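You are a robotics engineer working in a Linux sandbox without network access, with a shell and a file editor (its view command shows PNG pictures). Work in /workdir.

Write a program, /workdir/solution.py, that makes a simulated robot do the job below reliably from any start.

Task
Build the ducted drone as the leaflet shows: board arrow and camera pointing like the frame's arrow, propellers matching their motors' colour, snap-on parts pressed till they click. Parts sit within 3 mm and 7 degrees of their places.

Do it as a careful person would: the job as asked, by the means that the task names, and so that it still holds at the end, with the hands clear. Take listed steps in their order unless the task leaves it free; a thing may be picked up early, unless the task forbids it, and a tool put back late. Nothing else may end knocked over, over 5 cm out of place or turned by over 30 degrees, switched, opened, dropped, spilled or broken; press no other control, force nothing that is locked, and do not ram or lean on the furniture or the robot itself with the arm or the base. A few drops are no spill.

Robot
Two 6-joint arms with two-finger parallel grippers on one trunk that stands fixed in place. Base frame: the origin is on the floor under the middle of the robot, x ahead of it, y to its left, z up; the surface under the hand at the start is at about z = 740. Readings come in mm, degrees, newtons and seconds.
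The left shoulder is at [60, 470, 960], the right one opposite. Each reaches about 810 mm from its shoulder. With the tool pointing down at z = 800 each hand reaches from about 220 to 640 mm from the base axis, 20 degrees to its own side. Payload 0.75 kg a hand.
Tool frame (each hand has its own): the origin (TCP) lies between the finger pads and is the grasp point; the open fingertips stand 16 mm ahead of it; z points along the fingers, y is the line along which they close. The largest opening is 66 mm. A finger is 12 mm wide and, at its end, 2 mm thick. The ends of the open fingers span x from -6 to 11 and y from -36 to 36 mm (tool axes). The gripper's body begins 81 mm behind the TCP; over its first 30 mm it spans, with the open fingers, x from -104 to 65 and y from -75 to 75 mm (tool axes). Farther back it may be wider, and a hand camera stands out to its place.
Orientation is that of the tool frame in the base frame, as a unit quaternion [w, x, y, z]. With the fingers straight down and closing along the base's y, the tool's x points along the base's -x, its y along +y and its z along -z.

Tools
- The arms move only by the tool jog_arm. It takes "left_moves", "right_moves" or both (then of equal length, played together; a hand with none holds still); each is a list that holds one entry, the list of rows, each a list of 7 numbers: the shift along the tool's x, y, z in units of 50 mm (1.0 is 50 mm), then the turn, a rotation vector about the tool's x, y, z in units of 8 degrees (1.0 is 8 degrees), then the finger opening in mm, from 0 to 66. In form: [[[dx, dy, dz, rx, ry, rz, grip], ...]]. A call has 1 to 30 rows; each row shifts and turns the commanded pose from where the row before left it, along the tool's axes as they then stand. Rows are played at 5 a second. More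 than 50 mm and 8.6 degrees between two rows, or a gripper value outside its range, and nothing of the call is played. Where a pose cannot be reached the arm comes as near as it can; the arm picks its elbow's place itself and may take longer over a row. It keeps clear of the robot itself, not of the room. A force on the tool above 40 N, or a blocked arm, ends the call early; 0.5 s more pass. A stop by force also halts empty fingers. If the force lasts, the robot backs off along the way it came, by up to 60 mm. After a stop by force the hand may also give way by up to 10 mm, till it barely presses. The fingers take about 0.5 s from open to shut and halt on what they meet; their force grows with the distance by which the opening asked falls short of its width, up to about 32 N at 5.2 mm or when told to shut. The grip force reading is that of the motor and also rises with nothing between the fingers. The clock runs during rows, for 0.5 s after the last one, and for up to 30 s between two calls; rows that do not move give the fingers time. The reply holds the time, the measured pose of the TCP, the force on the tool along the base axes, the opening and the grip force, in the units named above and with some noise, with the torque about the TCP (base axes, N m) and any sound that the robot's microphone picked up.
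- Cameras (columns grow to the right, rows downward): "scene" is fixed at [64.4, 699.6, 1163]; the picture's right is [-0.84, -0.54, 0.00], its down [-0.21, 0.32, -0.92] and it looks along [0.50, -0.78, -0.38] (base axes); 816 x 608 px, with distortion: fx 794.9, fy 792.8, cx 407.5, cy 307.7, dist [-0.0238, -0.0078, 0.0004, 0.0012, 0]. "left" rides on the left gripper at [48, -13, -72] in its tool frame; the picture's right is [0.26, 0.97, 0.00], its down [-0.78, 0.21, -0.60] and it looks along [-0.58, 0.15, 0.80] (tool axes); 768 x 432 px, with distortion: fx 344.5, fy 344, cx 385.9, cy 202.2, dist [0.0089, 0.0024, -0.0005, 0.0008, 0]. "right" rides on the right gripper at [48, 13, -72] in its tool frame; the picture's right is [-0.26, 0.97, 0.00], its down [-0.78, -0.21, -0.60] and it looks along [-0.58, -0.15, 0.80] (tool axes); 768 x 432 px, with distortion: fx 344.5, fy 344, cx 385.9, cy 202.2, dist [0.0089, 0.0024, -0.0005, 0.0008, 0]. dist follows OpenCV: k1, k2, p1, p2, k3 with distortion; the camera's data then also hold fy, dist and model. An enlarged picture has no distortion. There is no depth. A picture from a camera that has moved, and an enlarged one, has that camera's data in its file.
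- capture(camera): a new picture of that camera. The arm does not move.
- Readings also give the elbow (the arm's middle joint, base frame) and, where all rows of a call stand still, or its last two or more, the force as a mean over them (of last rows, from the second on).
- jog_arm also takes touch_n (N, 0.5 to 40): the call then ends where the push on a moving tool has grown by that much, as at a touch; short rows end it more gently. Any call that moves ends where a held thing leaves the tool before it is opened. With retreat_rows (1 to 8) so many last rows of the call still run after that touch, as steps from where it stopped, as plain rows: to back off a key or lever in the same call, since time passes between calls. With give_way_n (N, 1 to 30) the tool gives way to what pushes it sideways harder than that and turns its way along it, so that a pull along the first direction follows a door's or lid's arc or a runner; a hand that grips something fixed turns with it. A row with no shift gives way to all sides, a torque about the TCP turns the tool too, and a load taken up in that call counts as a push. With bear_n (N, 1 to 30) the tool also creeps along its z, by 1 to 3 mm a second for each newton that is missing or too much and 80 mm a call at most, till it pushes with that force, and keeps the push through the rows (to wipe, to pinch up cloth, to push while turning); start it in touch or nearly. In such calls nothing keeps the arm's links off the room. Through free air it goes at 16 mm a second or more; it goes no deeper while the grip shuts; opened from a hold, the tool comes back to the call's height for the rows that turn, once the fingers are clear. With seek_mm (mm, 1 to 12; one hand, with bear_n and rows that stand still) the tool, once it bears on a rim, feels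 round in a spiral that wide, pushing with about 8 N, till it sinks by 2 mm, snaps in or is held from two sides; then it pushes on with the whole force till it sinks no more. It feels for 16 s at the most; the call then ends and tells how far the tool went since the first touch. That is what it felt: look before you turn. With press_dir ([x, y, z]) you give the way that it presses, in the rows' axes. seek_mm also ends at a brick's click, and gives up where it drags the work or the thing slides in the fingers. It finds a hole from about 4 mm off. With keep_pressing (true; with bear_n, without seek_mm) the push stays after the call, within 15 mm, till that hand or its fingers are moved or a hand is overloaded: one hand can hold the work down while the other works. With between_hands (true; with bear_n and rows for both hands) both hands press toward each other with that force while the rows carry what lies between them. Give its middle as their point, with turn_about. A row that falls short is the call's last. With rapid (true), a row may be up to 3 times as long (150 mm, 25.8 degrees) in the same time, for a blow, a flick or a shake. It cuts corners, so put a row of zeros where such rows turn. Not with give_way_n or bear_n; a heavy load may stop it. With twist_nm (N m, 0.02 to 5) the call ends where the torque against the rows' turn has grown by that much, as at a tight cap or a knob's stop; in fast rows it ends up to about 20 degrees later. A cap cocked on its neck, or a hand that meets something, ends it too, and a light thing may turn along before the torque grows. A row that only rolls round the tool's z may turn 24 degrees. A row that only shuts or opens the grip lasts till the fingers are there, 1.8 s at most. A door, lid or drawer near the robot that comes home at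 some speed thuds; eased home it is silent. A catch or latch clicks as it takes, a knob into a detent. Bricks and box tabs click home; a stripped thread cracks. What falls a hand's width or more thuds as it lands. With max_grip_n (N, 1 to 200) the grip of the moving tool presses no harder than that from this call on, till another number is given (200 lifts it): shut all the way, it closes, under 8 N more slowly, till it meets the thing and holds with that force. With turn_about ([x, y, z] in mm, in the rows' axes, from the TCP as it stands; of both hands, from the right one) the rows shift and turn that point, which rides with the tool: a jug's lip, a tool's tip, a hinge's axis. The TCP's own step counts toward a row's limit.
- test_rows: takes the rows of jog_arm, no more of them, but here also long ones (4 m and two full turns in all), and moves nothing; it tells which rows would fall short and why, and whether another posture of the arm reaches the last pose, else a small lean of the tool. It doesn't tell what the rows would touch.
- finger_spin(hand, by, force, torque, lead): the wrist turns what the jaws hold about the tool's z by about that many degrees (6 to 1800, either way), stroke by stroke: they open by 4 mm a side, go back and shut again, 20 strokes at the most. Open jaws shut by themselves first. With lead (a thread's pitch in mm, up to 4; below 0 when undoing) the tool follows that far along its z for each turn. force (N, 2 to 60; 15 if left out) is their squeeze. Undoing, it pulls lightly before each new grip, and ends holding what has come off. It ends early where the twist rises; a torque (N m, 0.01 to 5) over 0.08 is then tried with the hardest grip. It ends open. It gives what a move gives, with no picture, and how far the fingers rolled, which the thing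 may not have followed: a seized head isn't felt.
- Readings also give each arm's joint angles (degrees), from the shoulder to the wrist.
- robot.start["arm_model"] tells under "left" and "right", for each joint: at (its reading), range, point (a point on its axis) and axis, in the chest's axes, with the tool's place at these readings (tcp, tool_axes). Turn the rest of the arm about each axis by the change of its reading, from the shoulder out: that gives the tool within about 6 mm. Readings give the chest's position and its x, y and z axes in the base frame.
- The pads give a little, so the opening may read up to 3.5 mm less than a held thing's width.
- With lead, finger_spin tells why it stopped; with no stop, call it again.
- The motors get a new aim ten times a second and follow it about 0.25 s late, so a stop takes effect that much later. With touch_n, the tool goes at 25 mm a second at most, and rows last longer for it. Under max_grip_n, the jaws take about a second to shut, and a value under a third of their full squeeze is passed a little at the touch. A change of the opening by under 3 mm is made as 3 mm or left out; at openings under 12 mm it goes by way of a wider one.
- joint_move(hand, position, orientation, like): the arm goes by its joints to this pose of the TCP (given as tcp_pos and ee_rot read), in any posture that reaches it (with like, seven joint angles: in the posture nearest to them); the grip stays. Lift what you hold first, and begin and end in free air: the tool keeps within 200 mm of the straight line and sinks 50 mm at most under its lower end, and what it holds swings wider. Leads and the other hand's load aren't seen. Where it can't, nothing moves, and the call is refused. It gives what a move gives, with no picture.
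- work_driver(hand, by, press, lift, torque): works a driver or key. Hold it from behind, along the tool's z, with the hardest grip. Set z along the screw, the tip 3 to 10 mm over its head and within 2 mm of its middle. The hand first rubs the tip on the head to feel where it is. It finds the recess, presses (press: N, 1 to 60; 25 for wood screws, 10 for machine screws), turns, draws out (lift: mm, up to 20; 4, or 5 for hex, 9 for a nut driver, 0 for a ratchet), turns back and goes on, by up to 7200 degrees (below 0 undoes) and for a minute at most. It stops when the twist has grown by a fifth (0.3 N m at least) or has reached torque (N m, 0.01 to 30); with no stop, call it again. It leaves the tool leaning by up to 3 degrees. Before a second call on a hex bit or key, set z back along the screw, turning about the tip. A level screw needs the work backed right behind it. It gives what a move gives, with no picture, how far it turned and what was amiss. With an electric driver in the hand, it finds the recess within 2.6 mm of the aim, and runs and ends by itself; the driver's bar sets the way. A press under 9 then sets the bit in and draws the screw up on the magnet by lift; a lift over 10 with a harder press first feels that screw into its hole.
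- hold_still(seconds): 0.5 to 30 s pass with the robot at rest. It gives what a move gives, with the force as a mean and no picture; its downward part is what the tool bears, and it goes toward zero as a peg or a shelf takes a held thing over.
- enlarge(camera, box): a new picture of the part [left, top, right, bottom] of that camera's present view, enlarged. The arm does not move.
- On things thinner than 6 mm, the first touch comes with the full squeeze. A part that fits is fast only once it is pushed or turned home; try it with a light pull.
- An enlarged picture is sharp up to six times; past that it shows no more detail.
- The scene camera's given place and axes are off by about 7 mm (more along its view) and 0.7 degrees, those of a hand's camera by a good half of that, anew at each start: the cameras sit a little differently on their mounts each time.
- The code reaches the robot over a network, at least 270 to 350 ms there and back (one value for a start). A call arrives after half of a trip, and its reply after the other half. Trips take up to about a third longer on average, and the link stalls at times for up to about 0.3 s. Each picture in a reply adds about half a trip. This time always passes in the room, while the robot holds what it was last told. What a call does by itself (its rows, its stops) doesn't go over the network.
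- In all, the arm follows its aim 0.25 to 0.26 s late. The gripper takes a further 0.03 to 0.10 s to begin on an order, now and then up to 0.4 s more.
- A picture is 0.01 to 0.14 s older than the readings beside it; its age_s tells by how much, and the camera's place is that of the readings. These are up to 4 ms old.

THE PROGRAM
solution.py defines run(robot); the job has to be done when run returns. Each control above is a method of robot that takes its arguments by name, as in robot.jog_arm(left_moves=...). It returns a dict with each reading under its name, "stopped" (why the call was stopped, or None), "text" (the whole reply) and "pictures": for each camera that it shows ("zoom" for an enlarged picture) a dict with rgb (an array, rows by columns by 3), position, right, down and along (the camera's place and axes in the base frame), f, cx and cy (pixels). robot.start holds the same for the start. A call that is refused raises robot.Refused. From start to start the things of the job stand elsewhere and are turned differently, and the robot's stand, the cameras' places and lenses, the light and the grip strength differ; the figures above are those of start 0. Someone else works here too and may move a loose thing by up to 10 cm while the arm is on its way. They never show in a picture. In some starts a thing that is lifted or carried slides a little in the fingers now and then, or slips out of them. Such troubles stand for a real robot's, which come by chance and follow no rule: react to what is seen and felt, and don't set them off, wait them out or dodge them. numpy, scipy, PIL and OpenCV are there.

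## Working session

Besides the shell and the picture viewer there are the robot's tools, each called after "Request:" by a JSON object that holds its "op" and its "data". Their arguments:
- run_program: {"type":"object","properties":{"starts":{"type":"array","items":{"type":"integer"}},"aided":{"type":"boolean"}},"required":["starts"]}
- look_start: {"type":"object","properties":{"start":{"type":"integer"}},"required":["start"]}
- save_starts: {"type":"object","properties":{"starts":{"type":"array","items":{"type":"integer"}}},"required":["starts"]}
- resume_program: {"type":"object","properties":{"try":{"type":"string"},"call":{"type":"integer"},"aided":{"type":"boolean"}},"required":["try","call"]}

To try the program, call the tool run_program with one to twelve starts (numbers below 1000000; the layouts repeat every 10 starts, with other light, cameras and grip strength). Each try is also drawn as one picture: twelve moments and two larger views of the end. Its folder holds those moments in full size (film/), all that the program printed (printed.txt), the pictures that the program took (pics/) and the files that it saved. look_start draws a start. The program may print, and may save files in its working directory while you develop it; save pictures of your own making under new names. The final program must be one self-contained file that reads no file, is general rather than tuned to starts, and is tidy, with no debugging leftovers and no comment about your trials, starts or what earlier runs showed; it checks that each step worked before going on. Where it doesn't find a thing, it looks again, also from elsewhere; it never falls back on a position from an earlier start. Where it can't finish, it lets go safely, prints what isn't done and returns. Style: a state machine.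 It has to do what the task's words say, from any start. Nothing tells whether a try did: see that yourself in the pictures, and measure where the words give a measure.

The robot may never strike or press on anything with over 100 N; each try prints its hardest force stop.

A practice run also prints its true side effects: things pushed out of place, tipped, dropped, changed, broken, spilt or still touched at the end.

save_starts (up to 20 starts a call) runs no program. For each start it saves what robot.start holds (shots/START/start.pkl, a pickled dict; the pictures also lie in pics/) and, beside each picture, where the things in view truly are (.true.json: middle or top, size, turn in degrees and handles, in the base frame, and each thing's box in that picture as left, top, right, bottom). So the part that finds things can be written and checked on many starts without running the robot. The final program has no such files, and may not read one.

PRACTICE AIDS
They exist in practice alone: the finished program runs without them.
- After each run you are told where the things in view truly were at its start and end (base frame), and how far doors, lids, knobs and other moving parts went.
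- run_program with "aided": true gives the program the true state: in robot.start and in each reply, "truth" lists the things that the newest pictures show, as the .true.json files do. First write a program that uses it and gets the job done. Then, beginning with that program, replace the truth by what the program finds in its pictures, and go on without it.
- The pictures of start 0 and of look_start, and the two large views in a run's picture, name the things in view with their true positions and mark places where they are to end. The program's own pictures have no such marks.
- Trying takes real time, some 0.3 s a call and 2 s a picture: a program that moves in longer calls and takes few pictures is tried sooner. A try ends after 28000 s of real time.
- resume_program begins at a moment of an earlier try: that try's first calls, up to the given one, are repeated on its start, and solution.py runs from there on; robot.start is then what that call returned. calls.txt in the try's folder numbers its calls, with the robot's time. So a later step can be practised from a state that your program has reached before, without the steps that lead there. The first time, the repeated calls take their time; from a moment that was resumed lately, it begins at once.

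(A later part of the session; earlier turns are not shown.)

```bash
cd /workdir; cat src/a_geometry.py src/b_shape.py src/c_models.py
```

```text
import copy
import heapq
import itertools
import re

import cv2
import numpy as np
from scipy.spatial.transform import Rotation

# ---------------------------------------------------------------- geometry
# Poses are 4x4 matrices, lengths are mm, and angles are radians unless a name says otherwise.

TABLE = 740.0
UP = np.array([0.0, 0.0, 1.0])
DEG = np.pi / 180


def turn(vector):
    return cv2.Rodrigues(np.asarray(vector, float))[0]


def turn_vector(matrix):
    return Rotation.from_matrix(matrix).as_rotvec()


def pose(position=(0, 0, 0), rotation=None):
    T = np.eye(4)
    T[:3, 3] = position
    if rotation is not None:
        T[:3, :3] = rotation
    return T


def level(x, y, z, yaw=0.0):
    return pose((x, y, z), turn(UP * yaw))


def inverse(T):
    return pose(-T[:3, :3].T @ T[:3, 3], T[:3, :3].T)


def carry(T, points):
    return np.asarray(points, float) @ T[:3, :3].T + T[:3, 3]


def shifted(T, shift):
    return pose(T[:3, 3] + shift, T[:3, :3])


def nudged(T, step):
    """T moved by step[:3] and turned about its own origin by step[3:], both in the outer axes."""
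    return pose(T[:3, 3] + step[:3], turn(step[3:]) @ T[:3, :3])


def gap(goal, T):
    """The step that nudges T onto goal."""
    return np.r_[goal[:3, 3] - T[:3, 3], turn_vector(goal[:3, :3] @ T[:3, :3].T)]


def blend(A, B, share):
    return nudged(A, gap(B, A) * share)


def yaw_of(T):
    return np.arctan2(T[1, 0] - T[0, 1], T[0, 0] + T[1, 1])


def lean_of(T):
    return np.arccos(np.clip(T[2, 2], -1, 1))


def tool_lean(T):
    return np.pi - lean_of(T)


def wrap(angle, period=2 * np.pi):
    return (angle + period / 2) % period - period / 2


def norm(vector):
    return np.linalg.norm(vector, axis=-1)


def unit(vector):
    return vector / np.maximum(norm(vector), 1e-12)[..., None]


def skew(v):
    return np.array([[0, -v[2], v[1]], [v[2], 0, -v[0]], [-v[1], v[0], 0]])


def aligning(a, b):
    """The smallest rotation that takes the unit vector a to b."""
    axis = np.cross(a, b)
    return turn(unit(axis) * np.arctan2(norm(axis), a @ b))


# ---------------------------------------------------------------- shapes

PAINTS = ["ground", "black", "white", "orange", "green", "yellow", "red", "blue", "gold", "steel", "label", "gloss"]


class Shape:
    """A painted polygon model, kept as triangles (what hides what) and edges (what is fitted)."""

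    def __init__(self):
        self.points, self.faces = [], []

    def loft(self, rings, paint, caps=(True, True)):
        """Skin over anticlockwise rings that follow each other upward."""
        first, n = len(self.points), len(rings[0])
        self.points.extend(np.concatenate(rings))
        index = first + np.arange(len(rings) * n).reshape(-1, n)
        for low, high in zip(index, index[1:]):
            for i in range(n):
                self.faces.append(([low[i - 1], low[i], high[i], high[i - 1]], paint))
        if caps[0]:
            self.faces.append((list(index[0, ::-1]), paint))
        if caps[1]:
            self.faces.append((list(index[-1]), paint))

    def lathe(self, profile, paint, at=(0, 0), sides=20, caps=(True, True)):
        a = np.arange(sides) * 2 * np.pi / sides
        grow = 1 + (np.pi / sides) ** 2 / 3
        self.loft([np.c_[at[0] + grow * r * np.cos(a), at[1] + grow * r * np.sin(a), np.full(sides, z)]
                   for r, z in profile], paint, caps)

    def slab(self, sections, paint, T=np.eye(4)):
        """Skin over rectangles given as (x0, x1, y0, y1, z)."""
        self.loft([carry(T, [(x0, y0, z), (x1, y0, z), (x1, y1, z), (x0, y1, z)])
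                   for x0, x1, y0, y1, z in sections], paint)

    def box(self, x, y, z, paint, T=np.eye(4), bevel=0.0):
        sections = [(*x, *y, z[0]), (*x, *y, z[1] - bevel)]
        if bevel:
            sections.append((x[0] + bevel, x[1] - bevel, y[0] + bevel, y[1] - bevel, z[1]))
        self.slab(sections, paint, T)

    def patch(self, corners, paint, T=np.eye(4)):
        self.loft([carry(T, corners)], paint, (False, True))

    def arrow(self, tail, neck, tip, shaft, head, z):
        self.patch([(tail, -shaft, z), (neck, -shaft, z), (neck, shaft, z), (tail, shaft, z)], "white")
        self.patch([(neck, -head, z), (tip, 0, z), (neck, head, z)], "white")

    def done(self):
        self.points = np.array(self.points)
        triangles, normals, paints, sides = [], [], [], {}
        for face, paint in self.faces:
            corners = self.points[face]
            normal = unit(np.cross(corners, np.roll(corners, -1, 0)).sum(0))
            for i in range(1, len(face) - 1):
                triangles.append((face[0], face[i], face[i + 1]))
                normals.append(normal)
                paints.append(PAINTS.index(paint))
            for a, b in zip(face, face[1:] + face[:1]):
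                sides.setdefault((min(a, b), max(a, b)), []).append(normal)
        self.triangles, self.normals, self.paints = np.array(triangles), np.array(normals), np.array(paints)
        self.edges = np.array(list(sides))
        self.edge_normals = np.array([(n[0], n[-1]) for n in sides.values()])
        border = np.array([len(n) == 1 for n in sides.values()])
        self.sharp = border | ((self.edge_normals[:, 0] * self.edge_normals[:, 1]).sum(1) < np.cos(40 * DEG))
        return self

    def outside(self, points):
        """How far points are from a convex shape, or below zero how deep in it."""
        offsets = (self.normals * self.points[self.triangles[:, 0]]).sum(1)
        return (points @ self.normals.T - offsets).max(1)

    def cloud(self, spacing):
        """Points all over the surface and along the sharp edges."""
        random = np.random.default_rng(0)
        a, b, c = self.points[self.triangles].transpose(1, 0, 2)
        area = norm(np.cross(b - a, c - a)) / 2
        which = random.choice(len(area), int(area.sum() / spacing ** 2), p=area / area.sum())
        u, v, w = random.dirichlet((1, 1, 1), len(which)).T[..., None]
        lines = [np.linspace(p, q, int(norm(q - p) / spacing) + 2)[:-1] for p, q in self.points[self.edges[self.sharp]]]
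        return np.concatenate([u * a[which] + v * b[which] + w * c[which], *lines])
# Every part has its origin under its middle, x along the drone's arrow and z up.
MOTORS = [((54, 58), "green"), ((54, -58), "orange"), ((-54, 58), "orange"), ((-54, -58), "green")]
FLIP = level(0, 0, 0, np.pi)


def frame_shape():
    s = Shape()
    under, deck, plate, pin = 0.32, 3.68, 9.24, 12.94
    for (x, y), colour in MOTORS:
        flange, boss, base, bell, shaft = 13.78, 10.16, 8.54, 8.58, 1.98
        z_flange, z_boss, z_bell, z_top = 4.13, 11.82, 14.20, 20.71
        s.lathe([(flange, 0), (flange, z_flange)], "black", (x, y))
        s.lathe([(boss, z_flange), (boss, 10.80), (8.51, z_boss)], "black", (x, y), caps=(False, True))
        s.lathe([(base, z_boss), (base, z_bell)], "black", (x, y), caps=(False, False))
        s.lathe([(bell, z_bell), (bell, z_top - 0.5), (bell - 0.5, z_top)], colour, (x, y), 24)
        s.lathe([(shaft, z_top), (shaft, 27.20), (0.86, 28.71)], "steel", (x, y), 12)
        half, r = 4.31, 1.01
        s.box((20, 70), (-half, half), (under, deck), "black", level(0, 0, 0, np.arctan2(y, x)), 0.4)
        s.lathe([(r, plate), (r, 14.68), (0.82, 15.91)], "steel", (np.sign(x) * pin, np.sign(y) * pin), 12)
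    low, high, nose, tail, r = 23.80, 18.87, 8.74, 7.75, 2.54
    s.box((-low, low), (-low, low), (under, deck), "black", bevel=0.4)
    s.box((-high, high), (-high, high), (deck, plate), "black", bevel=0.6)
    s.box((20, 47.42), (-nose, nose), (under, deck), "black", bevel=0.4)
    s.box((-57.61, -20), (-tail, tail), (under, deck), "black", bevel=0.4)
    s.arrow(29.71, 36.89, 46.08, 2.82, 7.46, deck + 0.05)
    s.lathe([(r, deck), (r, 10.95), (0.22, 13.41)], "gold", (-49.00, 0), 12)
    return s.done()


def board_shape():
    s = Shape()
    half, corner, thick, hole, block, top = 17.00, 1.30, 1.76, 12.750, 8.25, 12.43
    outline = [carry(level(0, 0, 0, k * np.pi / 2), [(half, half - corner, 0), (half - corner, half, 0)])
               for k in range(4)]
    s.loft([np.concatenate(outline) + z * UP for z in (0, thick)], "blue")
    for x in (-hole, hole):
        for y in (-hole, hole):
            s.lathe([(3.10, thick + 0.05), (1.88, thick + 0.05)], "gold", (x, y), 16, (False, False))
    length = 9.42
    s.box((-length, length), (-block, block), (thick, top), "blue", bevel=0.3)
    s.arrow(-6.79, -0.80, 6.96, 2.34, 6.19, top + 0.05)
    s.box((-15.48, -11.36), (-4, 4), (thick, 5.80), "steel", bevel=0.5)
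    return s.done()


def canopy_shape():
    s = Shape()
    half, length, roof, floor, top = 21.5, 21.34, 23.89, 23.82, 28.74
    s.box((-length, length), (-half, half), (0, roof), "yellow", bevel=0.5)
    end, width = 32.17, 12.51
    s.box((-end, end), (-width, width), (22.19, floor), "yellow")
    rail, inner, outer, lip = 26.03, 9.90, 12.45, 11.23
    stop, stop_inner, stop_outer, stop_lip = 8.98, 28.73, 32.07, 30.72
    for T in (np.eye(4), FLIP):
        s.slab([(-rail, rail, inner, outer, floor), (-rail, rail, lip, outer, top)], "yellow", T)
        s.slab([(stop_inner, stop_outer, -stop, stop, floor), (stop_lip, stop_outer, -stop, stop, top)], "yellow", T)
    body, lens, axis = 7.68, 5.30, 12.66
    s.box((length, 26.78), (-body, body), (axis - body, axis + body), "gloss")
    a = np.arange(16) * np.pi / 8
    s.loft([np.c_[np.full(16, x), lens * np.cos(a), axis + lens * np.sin(a)] for x in (27, 33.00)], "gloss")
    return s.done()


def duct_shape():
    s = Shape()
    outer, inner, lip, foot, top = 42.63, 40.89, 43.76, 0, 25.81
    wall = [(outer, foot), (outer, top - 3), (lip, top - 0.7), (lip - 0.3, top - 0.1), (lip - 0.9, top),
            (lip - 1.6, top - 0.5), (inner + 0.3, top - 2), (inner, top - 5), (inner, foot), (outer, foot)]
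    s.lathe(wall, "white", sides=48, caps=(False, False))
    hub, bore, high = 13.53, 10.25, 6.64
    s.lathe([(bore, 0), (hub, 0), (hub, high), (bore, high), (bore, 0)], "white", sides=24, caps=(False, False))
    half, low, up = 2.35, 0, 3.03
    for k in range(4):
        s.box((12, 41), (-half, half), (low, up), "white", level(0, 0, 0, (k + 0.5) * np.pi / 2))
    return s.done()


def propeller_shape(colour):
    s = Shape()
    hub, shoulder, dome = 6.37, 11.41, 4.65
    arc = np.linspace(0, 1.84, 6)
    s.lathe([(hub, 0), *zip(hub * np.cos(arc), shoulder + dome * np.sin(arc))], colour, sides=24)
    hand = -1 if colour == "green" else 1
    # distance from the axis, then the upper and the lower edge of the blade as (sideways, height)
    sections = [(5.5, 2.73, 5.94, -2.62, 2.29),
                (12.0, 4.91, 6.96, -4.74, 1.36),
                (18.0, 5.75, 6.97, -5.55, 1.34),
                (24.0, 6.11, 6.69, -5.84, 1.66),
                (30.0, 5.78, 6.17, -5.49, 2.23),
                (34.0, 4.78, 5.60, -4.42, 2.76),
                (38.0, 2.99, 4.97, -2.60, 3.57)]
    for T in (np.eye(4), FLIP):
        rings = []
        for r, xa, za, xb, zb in sections:
            ring = [(hand * xa, r, za), (0, r, (za + zb) / 2 + 0.5), (hand * xb, r, zb), (0, r, (za + zb) / 2 - 0.3)]
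            rings.append(carry(T, ring[::-hand]))
        s.loft(rings, colour)
    return s.done()


def battery_shape():
    s = Shape()
    length, half, top, r = 28.86, 9.21, 18.0, 0.99
    rounding = [(0, r), (0.3 * r, 0.3 * r), (r, 0), (top - r, 0), (top - 0.3 * r, 0.3 * r), (top, r)]
    s.slab([(inset - length, length - inset, inset - half, half - inset, z) for z, inset in rounding], "gloss")
    near, far, wide = 23.09, 27.31, 6.13
    start, band, end, low, high = -25.24, -20.07, 25.33, 3.94, 16.17
    for T in (np.eye(4), FLIP):
        z, y = top + 0.05, -half - 0.05
        s.patch([(near, -wide, z), (far, -wide, z), (far, wide, z), (near, wide, z)], "red", T)
        for a, b, paint in ((start, band, "red"), (band, end, "label")):
            s.patch([(a, y, low), (b, y, low), (b, y, high), (a, y, high)], paint, T)
    return s.done()


def antenna_shape():
    s = Shape()
    foot, stem, cap = 6.99, 2.96, 8.0
    s.lathe([(foot, 0), (foot, 11.95), (stem, 15.08), (stem, 30)], "black", sides=24)
    s.lathe([(5.10, 30.10), (cap, 32.89), (cap, 43.11), (5.71, 45.54)], "red", sides=24)
    return s.done()


def finger_shape(side):
    """The tapered end of one finger in the tool's axes, with its pad at y = 0."""
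    s = Shape()
    # z, then the two edges along x, the pad side and the back
    sections = [(-30, -17.78, 17.71, 4.44, 21.85), (16, -1.42, 8.72, 0.00, 1.23)]
    rings = [[(x0, side * pad, z), (x1, side * pad, z), (x1, side * back, z), (x0, side * back, z)][::side]
             for z, x0, x1, pad, back in sections]
    s.loft(np.array(rings), "black", (False, True))
    return s.done()


def knuckle_shape(side):
    """The rest of that finger. It is drawn a little too large, since it only serves to hide things."""
    s = Shape()
    sections = [(-62, -26, 26, 4, 30), (-54, -27, 31, 3.5, 30), (-43, -24, 31, 3.5, 28), (-29, -18, 18.5, 3.7, 22.5)]
    s.slab([(x0, x1, *sorted((side * pad, side * back)), z) for z, x0, x1, pad, back in sections], "black")
    return s.done()


def gripper_shape():
    """The bulk behind the fingers: their carriages, the body, the camera and the bracket."""
    s = Shape()
    s.box((-22, 22), (-62, 62), (-81, -62), "black")
    s.box((-30, 35), (-75, 75), (-111, -81), "black")
    s.box((44, 72), (-28, 28), (-90, -64), "black")
    s.box((-104, -25), (-25, 25), (-135, -96), "black")
    return s.done()
```

```bash
cd /workdir; cat src/d_vision.py src/e_belief.py src/f_arm.py
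```

```text
# ---------------------------------------------------------------- fitting shapes to pictures

# For each paint where it faces up: log red/green and log blue/green after white balance, and the spreads of both.
# Then its log brightness on a wall, how much brighter it is where it faces up, and the spread of that.
TINTS = np.array([
    [-0.20, 0.18, 0.18, 0.15, -0.25, 0.0, 0.5],
    [-0.04, 0.06, 0.10, 0.10, -1.1, 0.35, 0.32],
    [0.0, 0.01, 0.06, 0.06, -0.1, 0.3, 0.32],
    [0.60, -0.60, 0.18, 0.33, -0.55, 0.35, 0.32],
    [-0.57, -0.83, 0.20, 0.31, -0.6, 0.3, 0.32],
    [0.22, -1.0, 0.10, 0.38, -0.45, 0.4, 0.32],
    [1.10, 0.08, 0.26, 0.14, -0.7, 0.5, 0.32],
    [-0.48, 0.52, 0.33, 0.26, -0.95, 0.3, 0.32],
    [0.18, -0.55, 0.16, 0.33, -0.9, 0.7, 0.32],
    [-0.02, 0.04, 0.11, 0.11, -0.5, 0.55, 0.32],
    [0.0, 0.04, 0.08, 0.08, -0.1, 0.0, 0.32],
    [-0.10, 0.15, 0.18, 0.20, -1.4, 0.0, 0.6],
])
BOUNCE = (-0.11, 0.12)  # walls take on this much of the mat's blue, give or take half of it
GROUND = 0
TRUSTED = 150  # the points of an outline err together, so more than these add no certainty
SIDE = 2.5  # how far beside an edge its two colours are read, in pixels


def tint(rgb):
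    """Log red/green, log blue/green and log brightness."""
    log = np.log(np.maximum(rgb, 0) + 10.0)
    return np.stack([log[..., 0] - log[..., 1], log[..., 2] - log[..., 1], np.log(rgb.mean(-1) + 10.0)], -1)


def sample(image, pixels):
    pixels = pixels.astype(np.float32)
    return cv2.remap(image, pixels[..., 0], pixels[..., 1], cv2.INTER_LINEAR, borderMode=cv2.BORDER_REPLICATE)


def balance(rgb):
    """The gains that make the brighter, nearly colourless parts of a picture grey."""
    pixels = rgb[::3, ::3].reshape(-1, 3).astype(float)
    colour = tint(pixels[(pixels.max(1) < 250) & (pixels.min(1) > 70)])[:, :2]
    grey = np.zeros(2)
    for width in (0.12, 0.1, 0.08, 0.06, 0.05):
        weight = np.exp(-(norm(colour - grey) / width) ** 2)
        grey = weight @ colour / (weight.sum() + 3)
    return np.exp([-grey[0], 0, -grey[1]])


class View:
    """An undistorted picture with the pose that the robot reports for its camera."""

    def __init__(self, picture, gains=(1, 1, 1)):
        self.rgb = cv2.GaussianBlur(picture["rgb"].astype(np.float32), (0, 0), 0.6) * np.float32(gains)
        self.height, self.width = self.rgb.shape[:2]
        self.f, self.centre = picture["f"], np.array([picture["cx"], picture["cy"]])
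        u, _, v = np.linalg.svd(np.c_[picture["right"], picture["down"], picture["along"]])
        self.read = pose(picture["position"], u @ v)

    def project(self, points):
        return points[..., :2] / np.maximum(points[..., 2:], 1.0) * self.f + self.centre

    def ray(self, pixels):
        flat = (np.asarray(pixels, float) - self.centre) / self.f
        return np.concatenate([flat, np.ones_like(flat[..., :1])], -1)

    def contains(self, pixels, margin=0):
        return ((pixels > margin) & (pixels < np.array([self.width, self.height]) - 1 - margin)).all(-1)

    def reduced(self, factor):
        """A smaller and softer copy."""
        small = copy.copy(self)
        small.rgb = cv2.resize(self.rgb, None, fx=factor, fy=factor, interpolation=cv2.INTER_AREA)
        small.rgb = cv2.GaussianBlur(small.rgb, (0, 0), 0.8)
        small.height, small.width = small.rgb.shape[:2]
        small.f, small.centre = self.f * factor, (self.centre + 0.5) * factor - 0.5
        return small


def cast(view, bodies, pixels):
    """What the rays through these pixels meet first: its depth, body number, paint and normal."""
    corners, normals, paints, owners = [], [], [], []
    for number, (shape, T) in enumerate(bodies):
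        tri, normal = carry(T, shape.points)[shape.triangles], shape.normals @ T[:3, :3].T
        keep = ((tri[:, 0] * normal).sum(1) < 0) & (tri[..., 2].min(1) > 1)
        corners.append(tri[keep])
        normals.append(normal[keep])
        paints.append(shape.paints[keep])
        owners.append(np.full(keep.sum(), number))
    corners, normals, paints, owners = map(np.concatenate, (corners, normals, paints, owners))
    flat = view.project(corners)
    low, high = flat.min(1), flat.max(1)
    order = np.argsort(pixels[:, 0])
    first, last = np.searchsorted(pixels[order, 0], low[:, 0]), np.searchsorted(pixels[order, 0], high[:, 0])
    count = last - first
    t = np.repeat(np.arange(len(flat)), count)
    p = order[np.arange(count.sum()) - np.repeat(np.cumsum(count) - count - first, count)]
    keep = (pixels[p, 1] >= low[t, 1]) & (pixels[p, 1] <= high[t, 1])
    t, p = t[keep], p[keep]
    a = flat[t] - pixels[p, None]
    b = np.roll(a, -1, 1)
    area = np.roll(a[..., 0] * b[..., 1] - a[..., 1] * b[..., 0], -1, 1)
    keep = ((area <= 0).all(1) | (area >= 0).all(1)) & (np.abs(area.sum(1)) > 1e-9)
    t, p, area = t[keep], p[keep], area[keep]
    z = area.sum(1) / (area / corners[t, :, 2]).sum(1)
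    depth, owner = np.full(len(pixels), 1e6), np.full(len(pixels), -1)
    paint, normal = np.full(len(pixels), GROUND), np.zeros((len(pixels), 3))
    far_first = np.argsort(-z)
    t, p = t[far_first], p[far_first]
    depth[p], owner[p], paint[p], normal[p] = z[far_first], owners[t], paints[t], normals[t]
    return depth, owner, paint, normal


class Outline:
    """Points on the visible edges of some bodies, with the paint expected on either side of each."""

    def __init__(self, view, bodies, others, up, spacing):
        found = [self.candidates(view, shape, T, spacing) for shape, T in bodies]
        points, across, self.edge, self.share = (np.concatenate(part) for part in zip(*found))
        self.body = np.concatenate([np.full(len(f[0]), i) for i, f in enumerate(found)])
        pixels = view.project(points)
        probes = np.concatenate([pixels, pixels - SIDE * across, pixels + SIDE * across])
        depth, owner, paint, normal = (np.reshape(a, (3, len(points)) + a.shape[1:])
                                       for a in cast(view, bodies + others, probes))
        hidden = (depth[0] < points[:, 2] - 0.8) | ((owner[1:] >= len(bodies)) & (depth[1:] < points[:, 2])).any(0)
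        rise = np.where(owner[1:] < 0, 1.0, np.maximum(normal[1:] @ up, 0))
        shade = TINTS[paint[1:], 4] + TINTS[paint[1:], 5] * rise
        distinct = (paint[1] != paint[2]) | ((np.abs(rise[0] - rise[1]) > 0.55) & (shade[0] != shade[1]))
        keep = ~hidden & distinct
        self.points, self.across, self.pixels = points[keep], across[keep], pixels[keep]
        self.paint, self.rise, self.step = paint[1:, keep], rise[:, keep], (shade[1] - shade[0])[keep]
        self.edge, self.share, self.body = self.edge[keep], self.share[keep], self.body[keep]

    @staticmethod
    def candidates(view, shape, T, spacing):
        ends = carry(T, shape.points)[shape.edges]
        front = np.einsum("ekj,ej->ek", shape.edge_normals @ T[:3, :3].T, ends.mean(1)) < 0
        wanted = (front[:, 0] != front[:, 1]) | (shape.sharp & front.any(1))
        index = np.flatnonzero(wanted & (ends[..., 2].min(1) > 5))
        flat = view.project(ends[index])
        along = flat[:, 1] - flat[:, 0]
        length = np.minimum(norm(along), 1500) + 1e-6
        total = np.cumsum(length)
        marks = np.arange(spacing / 2, length.sum(), spacing)
        which = np.minimum(np.searchsorted(total, marks), len(total) - 1)
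        share = 1 - (total[which] - marks) / length[which]
        edge = index[which]
        points = ends[edge, 0] + share[:, None] * (ends[edge, 1] - ends[edge, 0])
        across = unit(along[which])[:, ::-1] * [1, -1]
        keep = view.contains(view.project(points), 4)
        return points[keep], across[keep], edge[keep], share[keep]

    def suits(self, left, right):
        """From 0 to 1: how well the tints on the two sides of each point agree with the paints."""
        doubt = np.where(self.paint[0] == self.paint[1], 0.2, np.hypot(*TINTS[self.paint, 6]))
        misfit = ((right[..., 2] - left[..., 2] - self.step[:, None]) / doubt[:, None]) ** 2
        for seen, paint, rise in zip((left, right), self.paint[..., None], self.rise[..., None]):
            for k in (0, 1):
                bounce = BOUNCE[k] * (1 - rise)
                misfit += ((seen[..., k] - TINTS[paint, k] - bounce) / (TINTS[paint, k + 2] + np.abs(bounce) / 2)) ** 2
        return 1 / (1 + (misfit / 9) ** 2)

    def search(self, view, reach):
        """Across each point: the offsets of the picture's edges, and how well each suits the paints."""
        side = int(2 * SIDE)
        offsets = np.arange(-2 * reach - side, 2 * reach + side + 1) / 2
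        rgb = sample(view.rgb, self.pixels[:, None] + offsets[:, None] * self.across[:, None])
        slope = norm(rgb[:, 2:] - rgb[:, :-2])
        before, here, after = (slope[:, side - 1 + k:slope.shape[1] - side + 1 + k] for k in (-1, 0, 1))
        peak = (here > before) & (here >= after)
        place = offsets[side:-side] + 0.25 * np.where(peak, (before - after) / np.minimum(before + after - 2 * here, -1e-6), 0)
        colour = tint(rgb)
        contrast = here / (rgb[:, side:-side].mean(-1) + 30)
        merit = peak * contrast ** 2 / (contrast ** 2 + 0.08 ** 2) * self.suits(colour[:, :-2 * side], colour[:, 2 * side:])
        best = np.argsort(-merit, 1)[:, :4]
        return np.take_along_axis(place, best, 1), np.take_along_axis(merit, best, 1)

    def jacobian(self, view, points):
        """How far each point moves across its edge for a step of the point itself."""
        z = points[:, 2:]
        return view.f / z * np.c_[self.across, -(self.across * points[:, :2] / z).sum(1)]


def matches(places, merits, moved, width):
    """Soft choice among each point's edges: the weight of the point and its remaining offset."""
    offset = places - moved[:, None]
    weight = merits / (1 + (offset / width) ** 2) ** 2
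    weight /= weight.sum(1, keepdims=True) + 0.1
    return weight.sum(1), (weight * offset).sum(1) / (weight.sum(1) + 1e-9)


class Fit:
    """The pose of a rigid group of shapes in a camera's frame that best explains a picture.

    members are (shape, pose in the group), others are (shape, pose in the camera's frame) and only hide.
    The guess counts as a measurement with the given covariance.
    """

    def __init__(self, view, members, guess, covariance, others, up, reaches=(20, 8, 4), start=None):
        self.pose = guess if start is None else start
        self.covariance, self.quality, self.count = covariance, 0.0, 0
        belief = np.linalg.inv(covariance)
        for reach in reaches:
            outline = Outline(view, [(shape, self.pose @ T) for shape, T in members], others, up,
                              3.0 if reach < 6 else 4.5)
            self.count = len(outline.points)
            if self.count < 12:
                self.quality = 0.0
                return
            places, merits = outline.search(view, reach)
            local = carry(inverse(self.pose), outline.points)
            for width in np.geomspace(reach / 1.5, max(reach / 6, 0.8), 8):
                points = carry(self.pose, local)
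                moved = ((view.project(points) - outline.pixels) * outline.across).sum(1)
                weight, offset = matches(places, merits, moved, width)
                J = outline.jacobian(view, points)
                J = np.c_[J, np.cross(points - self.pose[:3, 3], J)]
                weight = weight / (1.5 * width) ** 2 * min(1, TRUSTED / self.count)
                information = J.T @ (J * weight[:, None]) + belief
                pull = J.T @ (weight * offset) + belief @ gap(guess, self.pose)
                self.pose = nudged(self.pose, np.linalg.solve(information, pull))
            self.covariance = np.linalg.inv(information)
            self.hits = (merits * (np.abs(places - moved[:, None]) < 1.5)).max(1)
            self.outline, self.quality = outline, float(self.hits.mean())


def scan(view, members, guesses, others, up, span, density=1.4, known=()):
    """Slide each guess across the picture by up to span mm. Gives (score, number, pose), the best first.

    The picture is reduced to density pixels per mm. Edges that the known bodies account for count little.
    """
    depth = max(guesses[0][2, 3], 40)
    view = view.reduced(min(1.0, density * depth / view.f))
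    colour, fresh = tint(view.rgb), np.ones(view.rgb.shape[:2], np.float32)
    for x, y in Outline(view, known, others, up, 1.5).pixels.round().astype(int) if known else ():
        fresh[y - 1:y + 2, x - 1:x + 2] = 0.25
    steps = np.arange(-int(span * view.f / depth / 2) - 1, int(span * view.f / depth / 2) + 2) * 2.0
    shifts = np.stack(np.meshgrid(steps, steps), -1).reshape(-1, 2)
    shifts = shifts[norm(shifts) <= steps[-1] + 1]
    results = []
    for number, guess in enumerate(guesses):
        outline = Outline(view, [(shape, guess @ T) for shape, T in members], others, up, 5.0)
        if len(outline.points) < 8:
            continue
        pixels = outline.pixels[:, None] + shifts
        left, right = (sample(colour, pixels + side * SIDE * outline.across[:, None]) for side in (-0.8, 0.8))
        contrast = ((right - left) ** 2).sum(-1)
        merit = contrast / (contrast + 0.12 ** 2) * outline.suits(left, right) * sample(fresh, pixels)
        score = merit.sum(0) / (len(left) + 5)
        best = np.argmax(score * (1 - 0.15 * (norm(shifts) / steps[-1]) ** 2))
        middle = view.project(guess[:3, 3])
        swing = aligning(unit(view.ray(middle)), unit(view.ray(middle + shifts[best])))
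        results.append((score[best], number, pose(swing @ guess[:3, 3], guess[:3, :3])))
    return sorted(results, key=lambda result: -result[0])
# ---------------------------------------------------------------- what is known, and how well

def spread(shift, angle):
    """The covariance of a step, from its standard deviations in mm and degrees (one or three of each)."""
    return np.diag(np.r_[np.ones(3) * shift, np.ones(3) * angle * DEG] ** 2)


class Belief:
    """A Kalman filter over named blocks of six numbers."""

    def __init__(self):
        self.slots, self.used = {}, {}
        self.mean, self.covariance = np.zeros(0), np.zeros((0, 0))

    def __getitem__(self, key):
        self.used[key] = self.slots[key]
        return self.mean[self.slots[key]]

    def reset(self, key, covariance):
        if key not in self.slots:
            self.slots[key] = np.arange(6) + len(self.mean)
            self.mean, self.covariance = np.pad(self.mean, (0, 6)), np.pad(self.covariance, (0, 6))
        self.loosen(key, covariance, keep=0.0)

    def loosen(self, key, covariance, keep=1.0):
        slot = self.slots[key]
        self.mean[slot] *= keep
        self.covariance[slot] *= keep
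        self.covariance[:, slot] *= keep
        self.covariance[np.ix_(slot, slot)] += covariance

    def predict(self, function):
        """The pose that a function of the blocks gives, its derivative and its covariance."""
        self.used = {}
        value, slope = function(), np.zeros((6, len(self.mean)))
        for i in np.concatenate(list(self.used.values())):
            self.mean[i] += 1e-4
            slope[:, i] = gap(function(), value) / 1e-4
            self.mean[i] -= 1e-4
        return value, slope, slope @ self.covariance @ slope.T

    def absorb(self, slope, step, before, after):
        """Take in that a predicted pose was found this step away, and its covariance before and after."""
        gain = self.covariance @ slope.T @ np.linalg.inv(before)
        self.mean += gain @ step
        self.covariance -= gain @ (before - after) @ gain.T
        self.covariance = (self.covariance + self.covariance.T) / 2
# ---------------------------------------------------------------- the arms

DOWN = np.diag([-1.0, 1.0, -1.0])
SIDEWAYS = np.array([0.0, 1.0, 0.0])
OPEN = 66.0
JOINTS = [0, 1, 3, 4, 5, 6]  # the entries of a reading that belong to real joints
COMFORT = np.array([(-100, 100), (-30, 69.5), (22, 150), (-80, 80), (12, 120), (-172, 172)])  # degrees
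STIFFNESS = np.array([100, 265, 227, 20, 37, 20]) * 1e3  # N mm per radian


def reported_pose(reply, side):
    w, x, y, z = reply[side + "_ee_rot"]
    return pose(reply[side + "_tcp_pos"], Rotation.from_quat([x, y, z, w]).as_matrix())


class Arm:
    """One arm in terms of its own readings: kinematics, the commanded pose and plain moves."""

    def __init__(self, robot, side):
        self.robot, self.side = robot, side
        start, model = robot.start, robot.start["arm_model"][side]
        chest = pose(start["chest position"], np.transpose(start["chest axes"]))
        self.shoulder, elbow, wrist = carry(chest, np.array(model["point"])[[1, 3, 5]])
        upper = elbow - self.shoulder
        self.upper, self.fore, self.palm = norm(upper), norm(wrist - elbow), norm(carry(chest, model["tcp"]) - wrist)
        self.crook = np.arctan2(upper[:2] @ unit((wrist - self.shoulder)[:2]), upper[2]) - model["at"][1] * DEG
        self.limits = np.clip(np.array(model["range"])[JOINTS], COMFORT[:, :1], COMFORT[:, 1:]) * DEG
        self.sounds = []
        self.hear(start)
        self.command, self.opening, self.command_known = self.read, OPEN, False

    def listen(self, reply):
        for line in reply.get("text", "").splitlines():
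            if line.startswith("heard"):
                self.sounds += [word for word in re.findall("[a-z]+", line) if word in ("snap", "pop")]

    def hear(self, reply):
        self.reply, self.width = reply, reply[self.side + "_grip_width"]
        self.listen(reply)
        self.take_reading(reported_pose(reply, self.side))

    def clicked(self):
        """Whether a part has snapped on since the sounds were last cleared, and not popped off again."""
        return self.sounds[-1:] == ["snap"]

    def take_reading(self, T):
        self.read, self.joints = T, self.solve(T)

    def forward(self, q):
        waist = turn(UP * q[0])
        forearm = waist @ turn(SIDEWAYS * (q[1] + q[2]))
        R = forearm @ turn(UP * q[3]) @ turn(SIDEWAYS * q[4]) @ turn(UP * q[5])
        elbow = self.shoulder + self.upper * waist @ turn(SIDEWAYS * (q[1] + self.crook))[:, 2]
        return pose(elbow + self.fore * forearm[:, 2] + self.palm * R[:, 2], R)

    def solve(self, T):
        """The joint angles for a pose, elbow up. Out of reach, the arm is straight."""
        span = T[:3, 3] - self.palm * T[:3, 2] - self.shoulder
        length = np.clip(norm(span), 50, self.upper + self.fore - 0.1)
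        slope = np.arctan2(norm(span[:2]), span[2])
        upper = slope - np.arccos((self.upper ** 2 + length ** 2 - self.fore ** 2) / (2 * self.upper * length))
        fore = slope + np.arccos((self.fore ** 2 + length ** 2 - self.upper ** 2) / (2 * self.fore * length))
        waist = np.arctan2(span[1], span[0])
        R = (turn(UP * waist) @ turn(SIDEWAYS * fore)).T @ T[:3, :3]
        return np.array([waist, upper - self.crook, fore - upper + self.crook,
                         np.arctan2(R[1, 2], R[0, 2]), lean_of(R), np.arctan2(R[2, 1], -R[2, 0])])

    def comfortable(self, q, margin=0.0):
        slack = np.array([3, 2, 6, 5, 3, 6]) * DEG * margin
        return bool((q > self.limits[:, 0] + slack).all() and (q < self.limits[:, 1] - slack).all())

    def bearing(self, point):
        return np.arctan2(point[1] - self.shoulder[1], point[0] - self.shoulder[0])

    def distance(self, point):
        return norm(point[..., :2] - self.shoulder[:2])

    def posed(self, point, roll=0.0, lean=(0, 0, 0)):
        """The tool at a point, pointing down but for a lean. At roll 0 its camera is on the shoulder's side."""
        return pose(point, turn(lean) @ turn(UP * (self.bearing(point) - roll)) @ DOWN)

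    def attitude(self, T):
        """The roll and the lean of a pose."""
        lean = aligning(-UP, T[:3, 2])
        return wrap(self.bearing(T[:3, 3]) - yaw_of(lean.T @ T[:3, :3] @ DOWN)), turn_vector(lean)

    def route(self, start, end, stride):
        """Poses from start to end, rolling the way round that the wrist allows."""
        first, last = (np.hstack([T[:3, 3], *self.attitude(T)]) for T in (start, end))
        change = last - first
        swing = abs(change[3]) + norm(change[4:]) + abs(self.bearing(last) - self.bearing(first))
        count = int(max(norm(change[:3]) / stride, swing / (7.5 * DEG))) + 1
        return [self.posed(s[:3], s[3], s[4:]) for s in first + np.outer(np.arange(1, count + 1) / count, change)]

    @staticmethod
    def leads(q):
        """By how much each joint's command must differ from it before it starts to move back, and on."""
        back = np.array([-0.1, -1.0, -0.55, -0.15, -0.2, -0.15]) * DEG
        on = np.array([0.1, -0.15, -0.3, 0.15, 0.0, 0.15]) * DEG
        back[1], on[1] = back[1] - 0.022 * max(q[1], 0), on[1] - 0.01 * max(q[1], 0)
        return back, on

    def command_for(self, T, heading):
        """The command under which the readings come to T after a climb (1) or a descent (-1), or rest there (0)."""
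        q = self.solve(T)
        back, on = self.leads(q)
        lead = (back + on) / 2
        lead[1] += heading * (back[1] - on[1]) / 2
        return self.forward(q + lead)

    def play(self, poses, rest=0, **options):
        """Send the command through these poses. Gives the reason if the call was stopped."""
        path = [self.command]
        for T in poses:
            last, step = path[-1], gap(T, path[-1])
            count = int(max(norm(step[:3]) / 45, norm(step[3:]) / (8 * DEG))) + 1
            path += [nudged(last, step * (k + 1) / count) for k in range(count)]
        path = path[1:] + path[-1:] * rest
        for first in range(0, len(path), 30):
            rows = []
            for T in path[first:first + 30]:
                step = inverse(self.command) @ T
                rows.append(np.r_[step[:3, 3] / 50, turn_vector(step[:3, :3]) / (8 * DEG), self.opening].tolist())
                self.command = T
            self.hear(self.robot.jog_arm(**{self.side + "_moves": [rows]}, **options))
            if self.reply["stopped"] or "out of reach" in self.reply["text"]:
                self.command, self.command_known = self.read, False
                return self.reply["stopped"] or "out of reach"
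        return None

    def slope(self, probe):
        """How a pose that rides on the tool moves with each joint."""
        here = self.forward(self.joints) @ probe
        return np.transpose([gap(self.forward(self.joints + step) @ probe, here) for step in np.eye(6) * 1e-5]) / 1e-5

    def bear(self, force, probe):
        """Push straight down on what the tool rests on with so many newtons more."""
        q = self.solve(self.command) - self.slope(probe)[2] * force / STIFFNESS
        return self.play(self.route(self.command, self.forward(q), 4), rest=2)

    def climb(self, shift, stride=10):
        """Take up the shoulder's slack, then move the tool by a shift."""
        poses = [self.read] + self.route(self.read, shifted(self.read, shift), stride)
        poses = [self.command_for(T, 1) for T in poses]
        return self.play(self.route(self.command, poses[0], 20) + poses[1:])

    def anchor(self, T):
        """Go to a pose near by through the joints, after which the command is known again."""
        x, y, z, w = Rotation.from_matrix(T[:3, :3]).as_quat().tolist()
        self.hear(self.robot.joint_move(hand=self.side, position=T[:3, 3].tolist(), orientation=[w, x, y, z]))
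        self.command, self.command_known = T, True

    def grip(self, opening, **options):
        self.opening = float(np.clip(opening, 0, OPEN))
        return self.play([], 4, **options)
```

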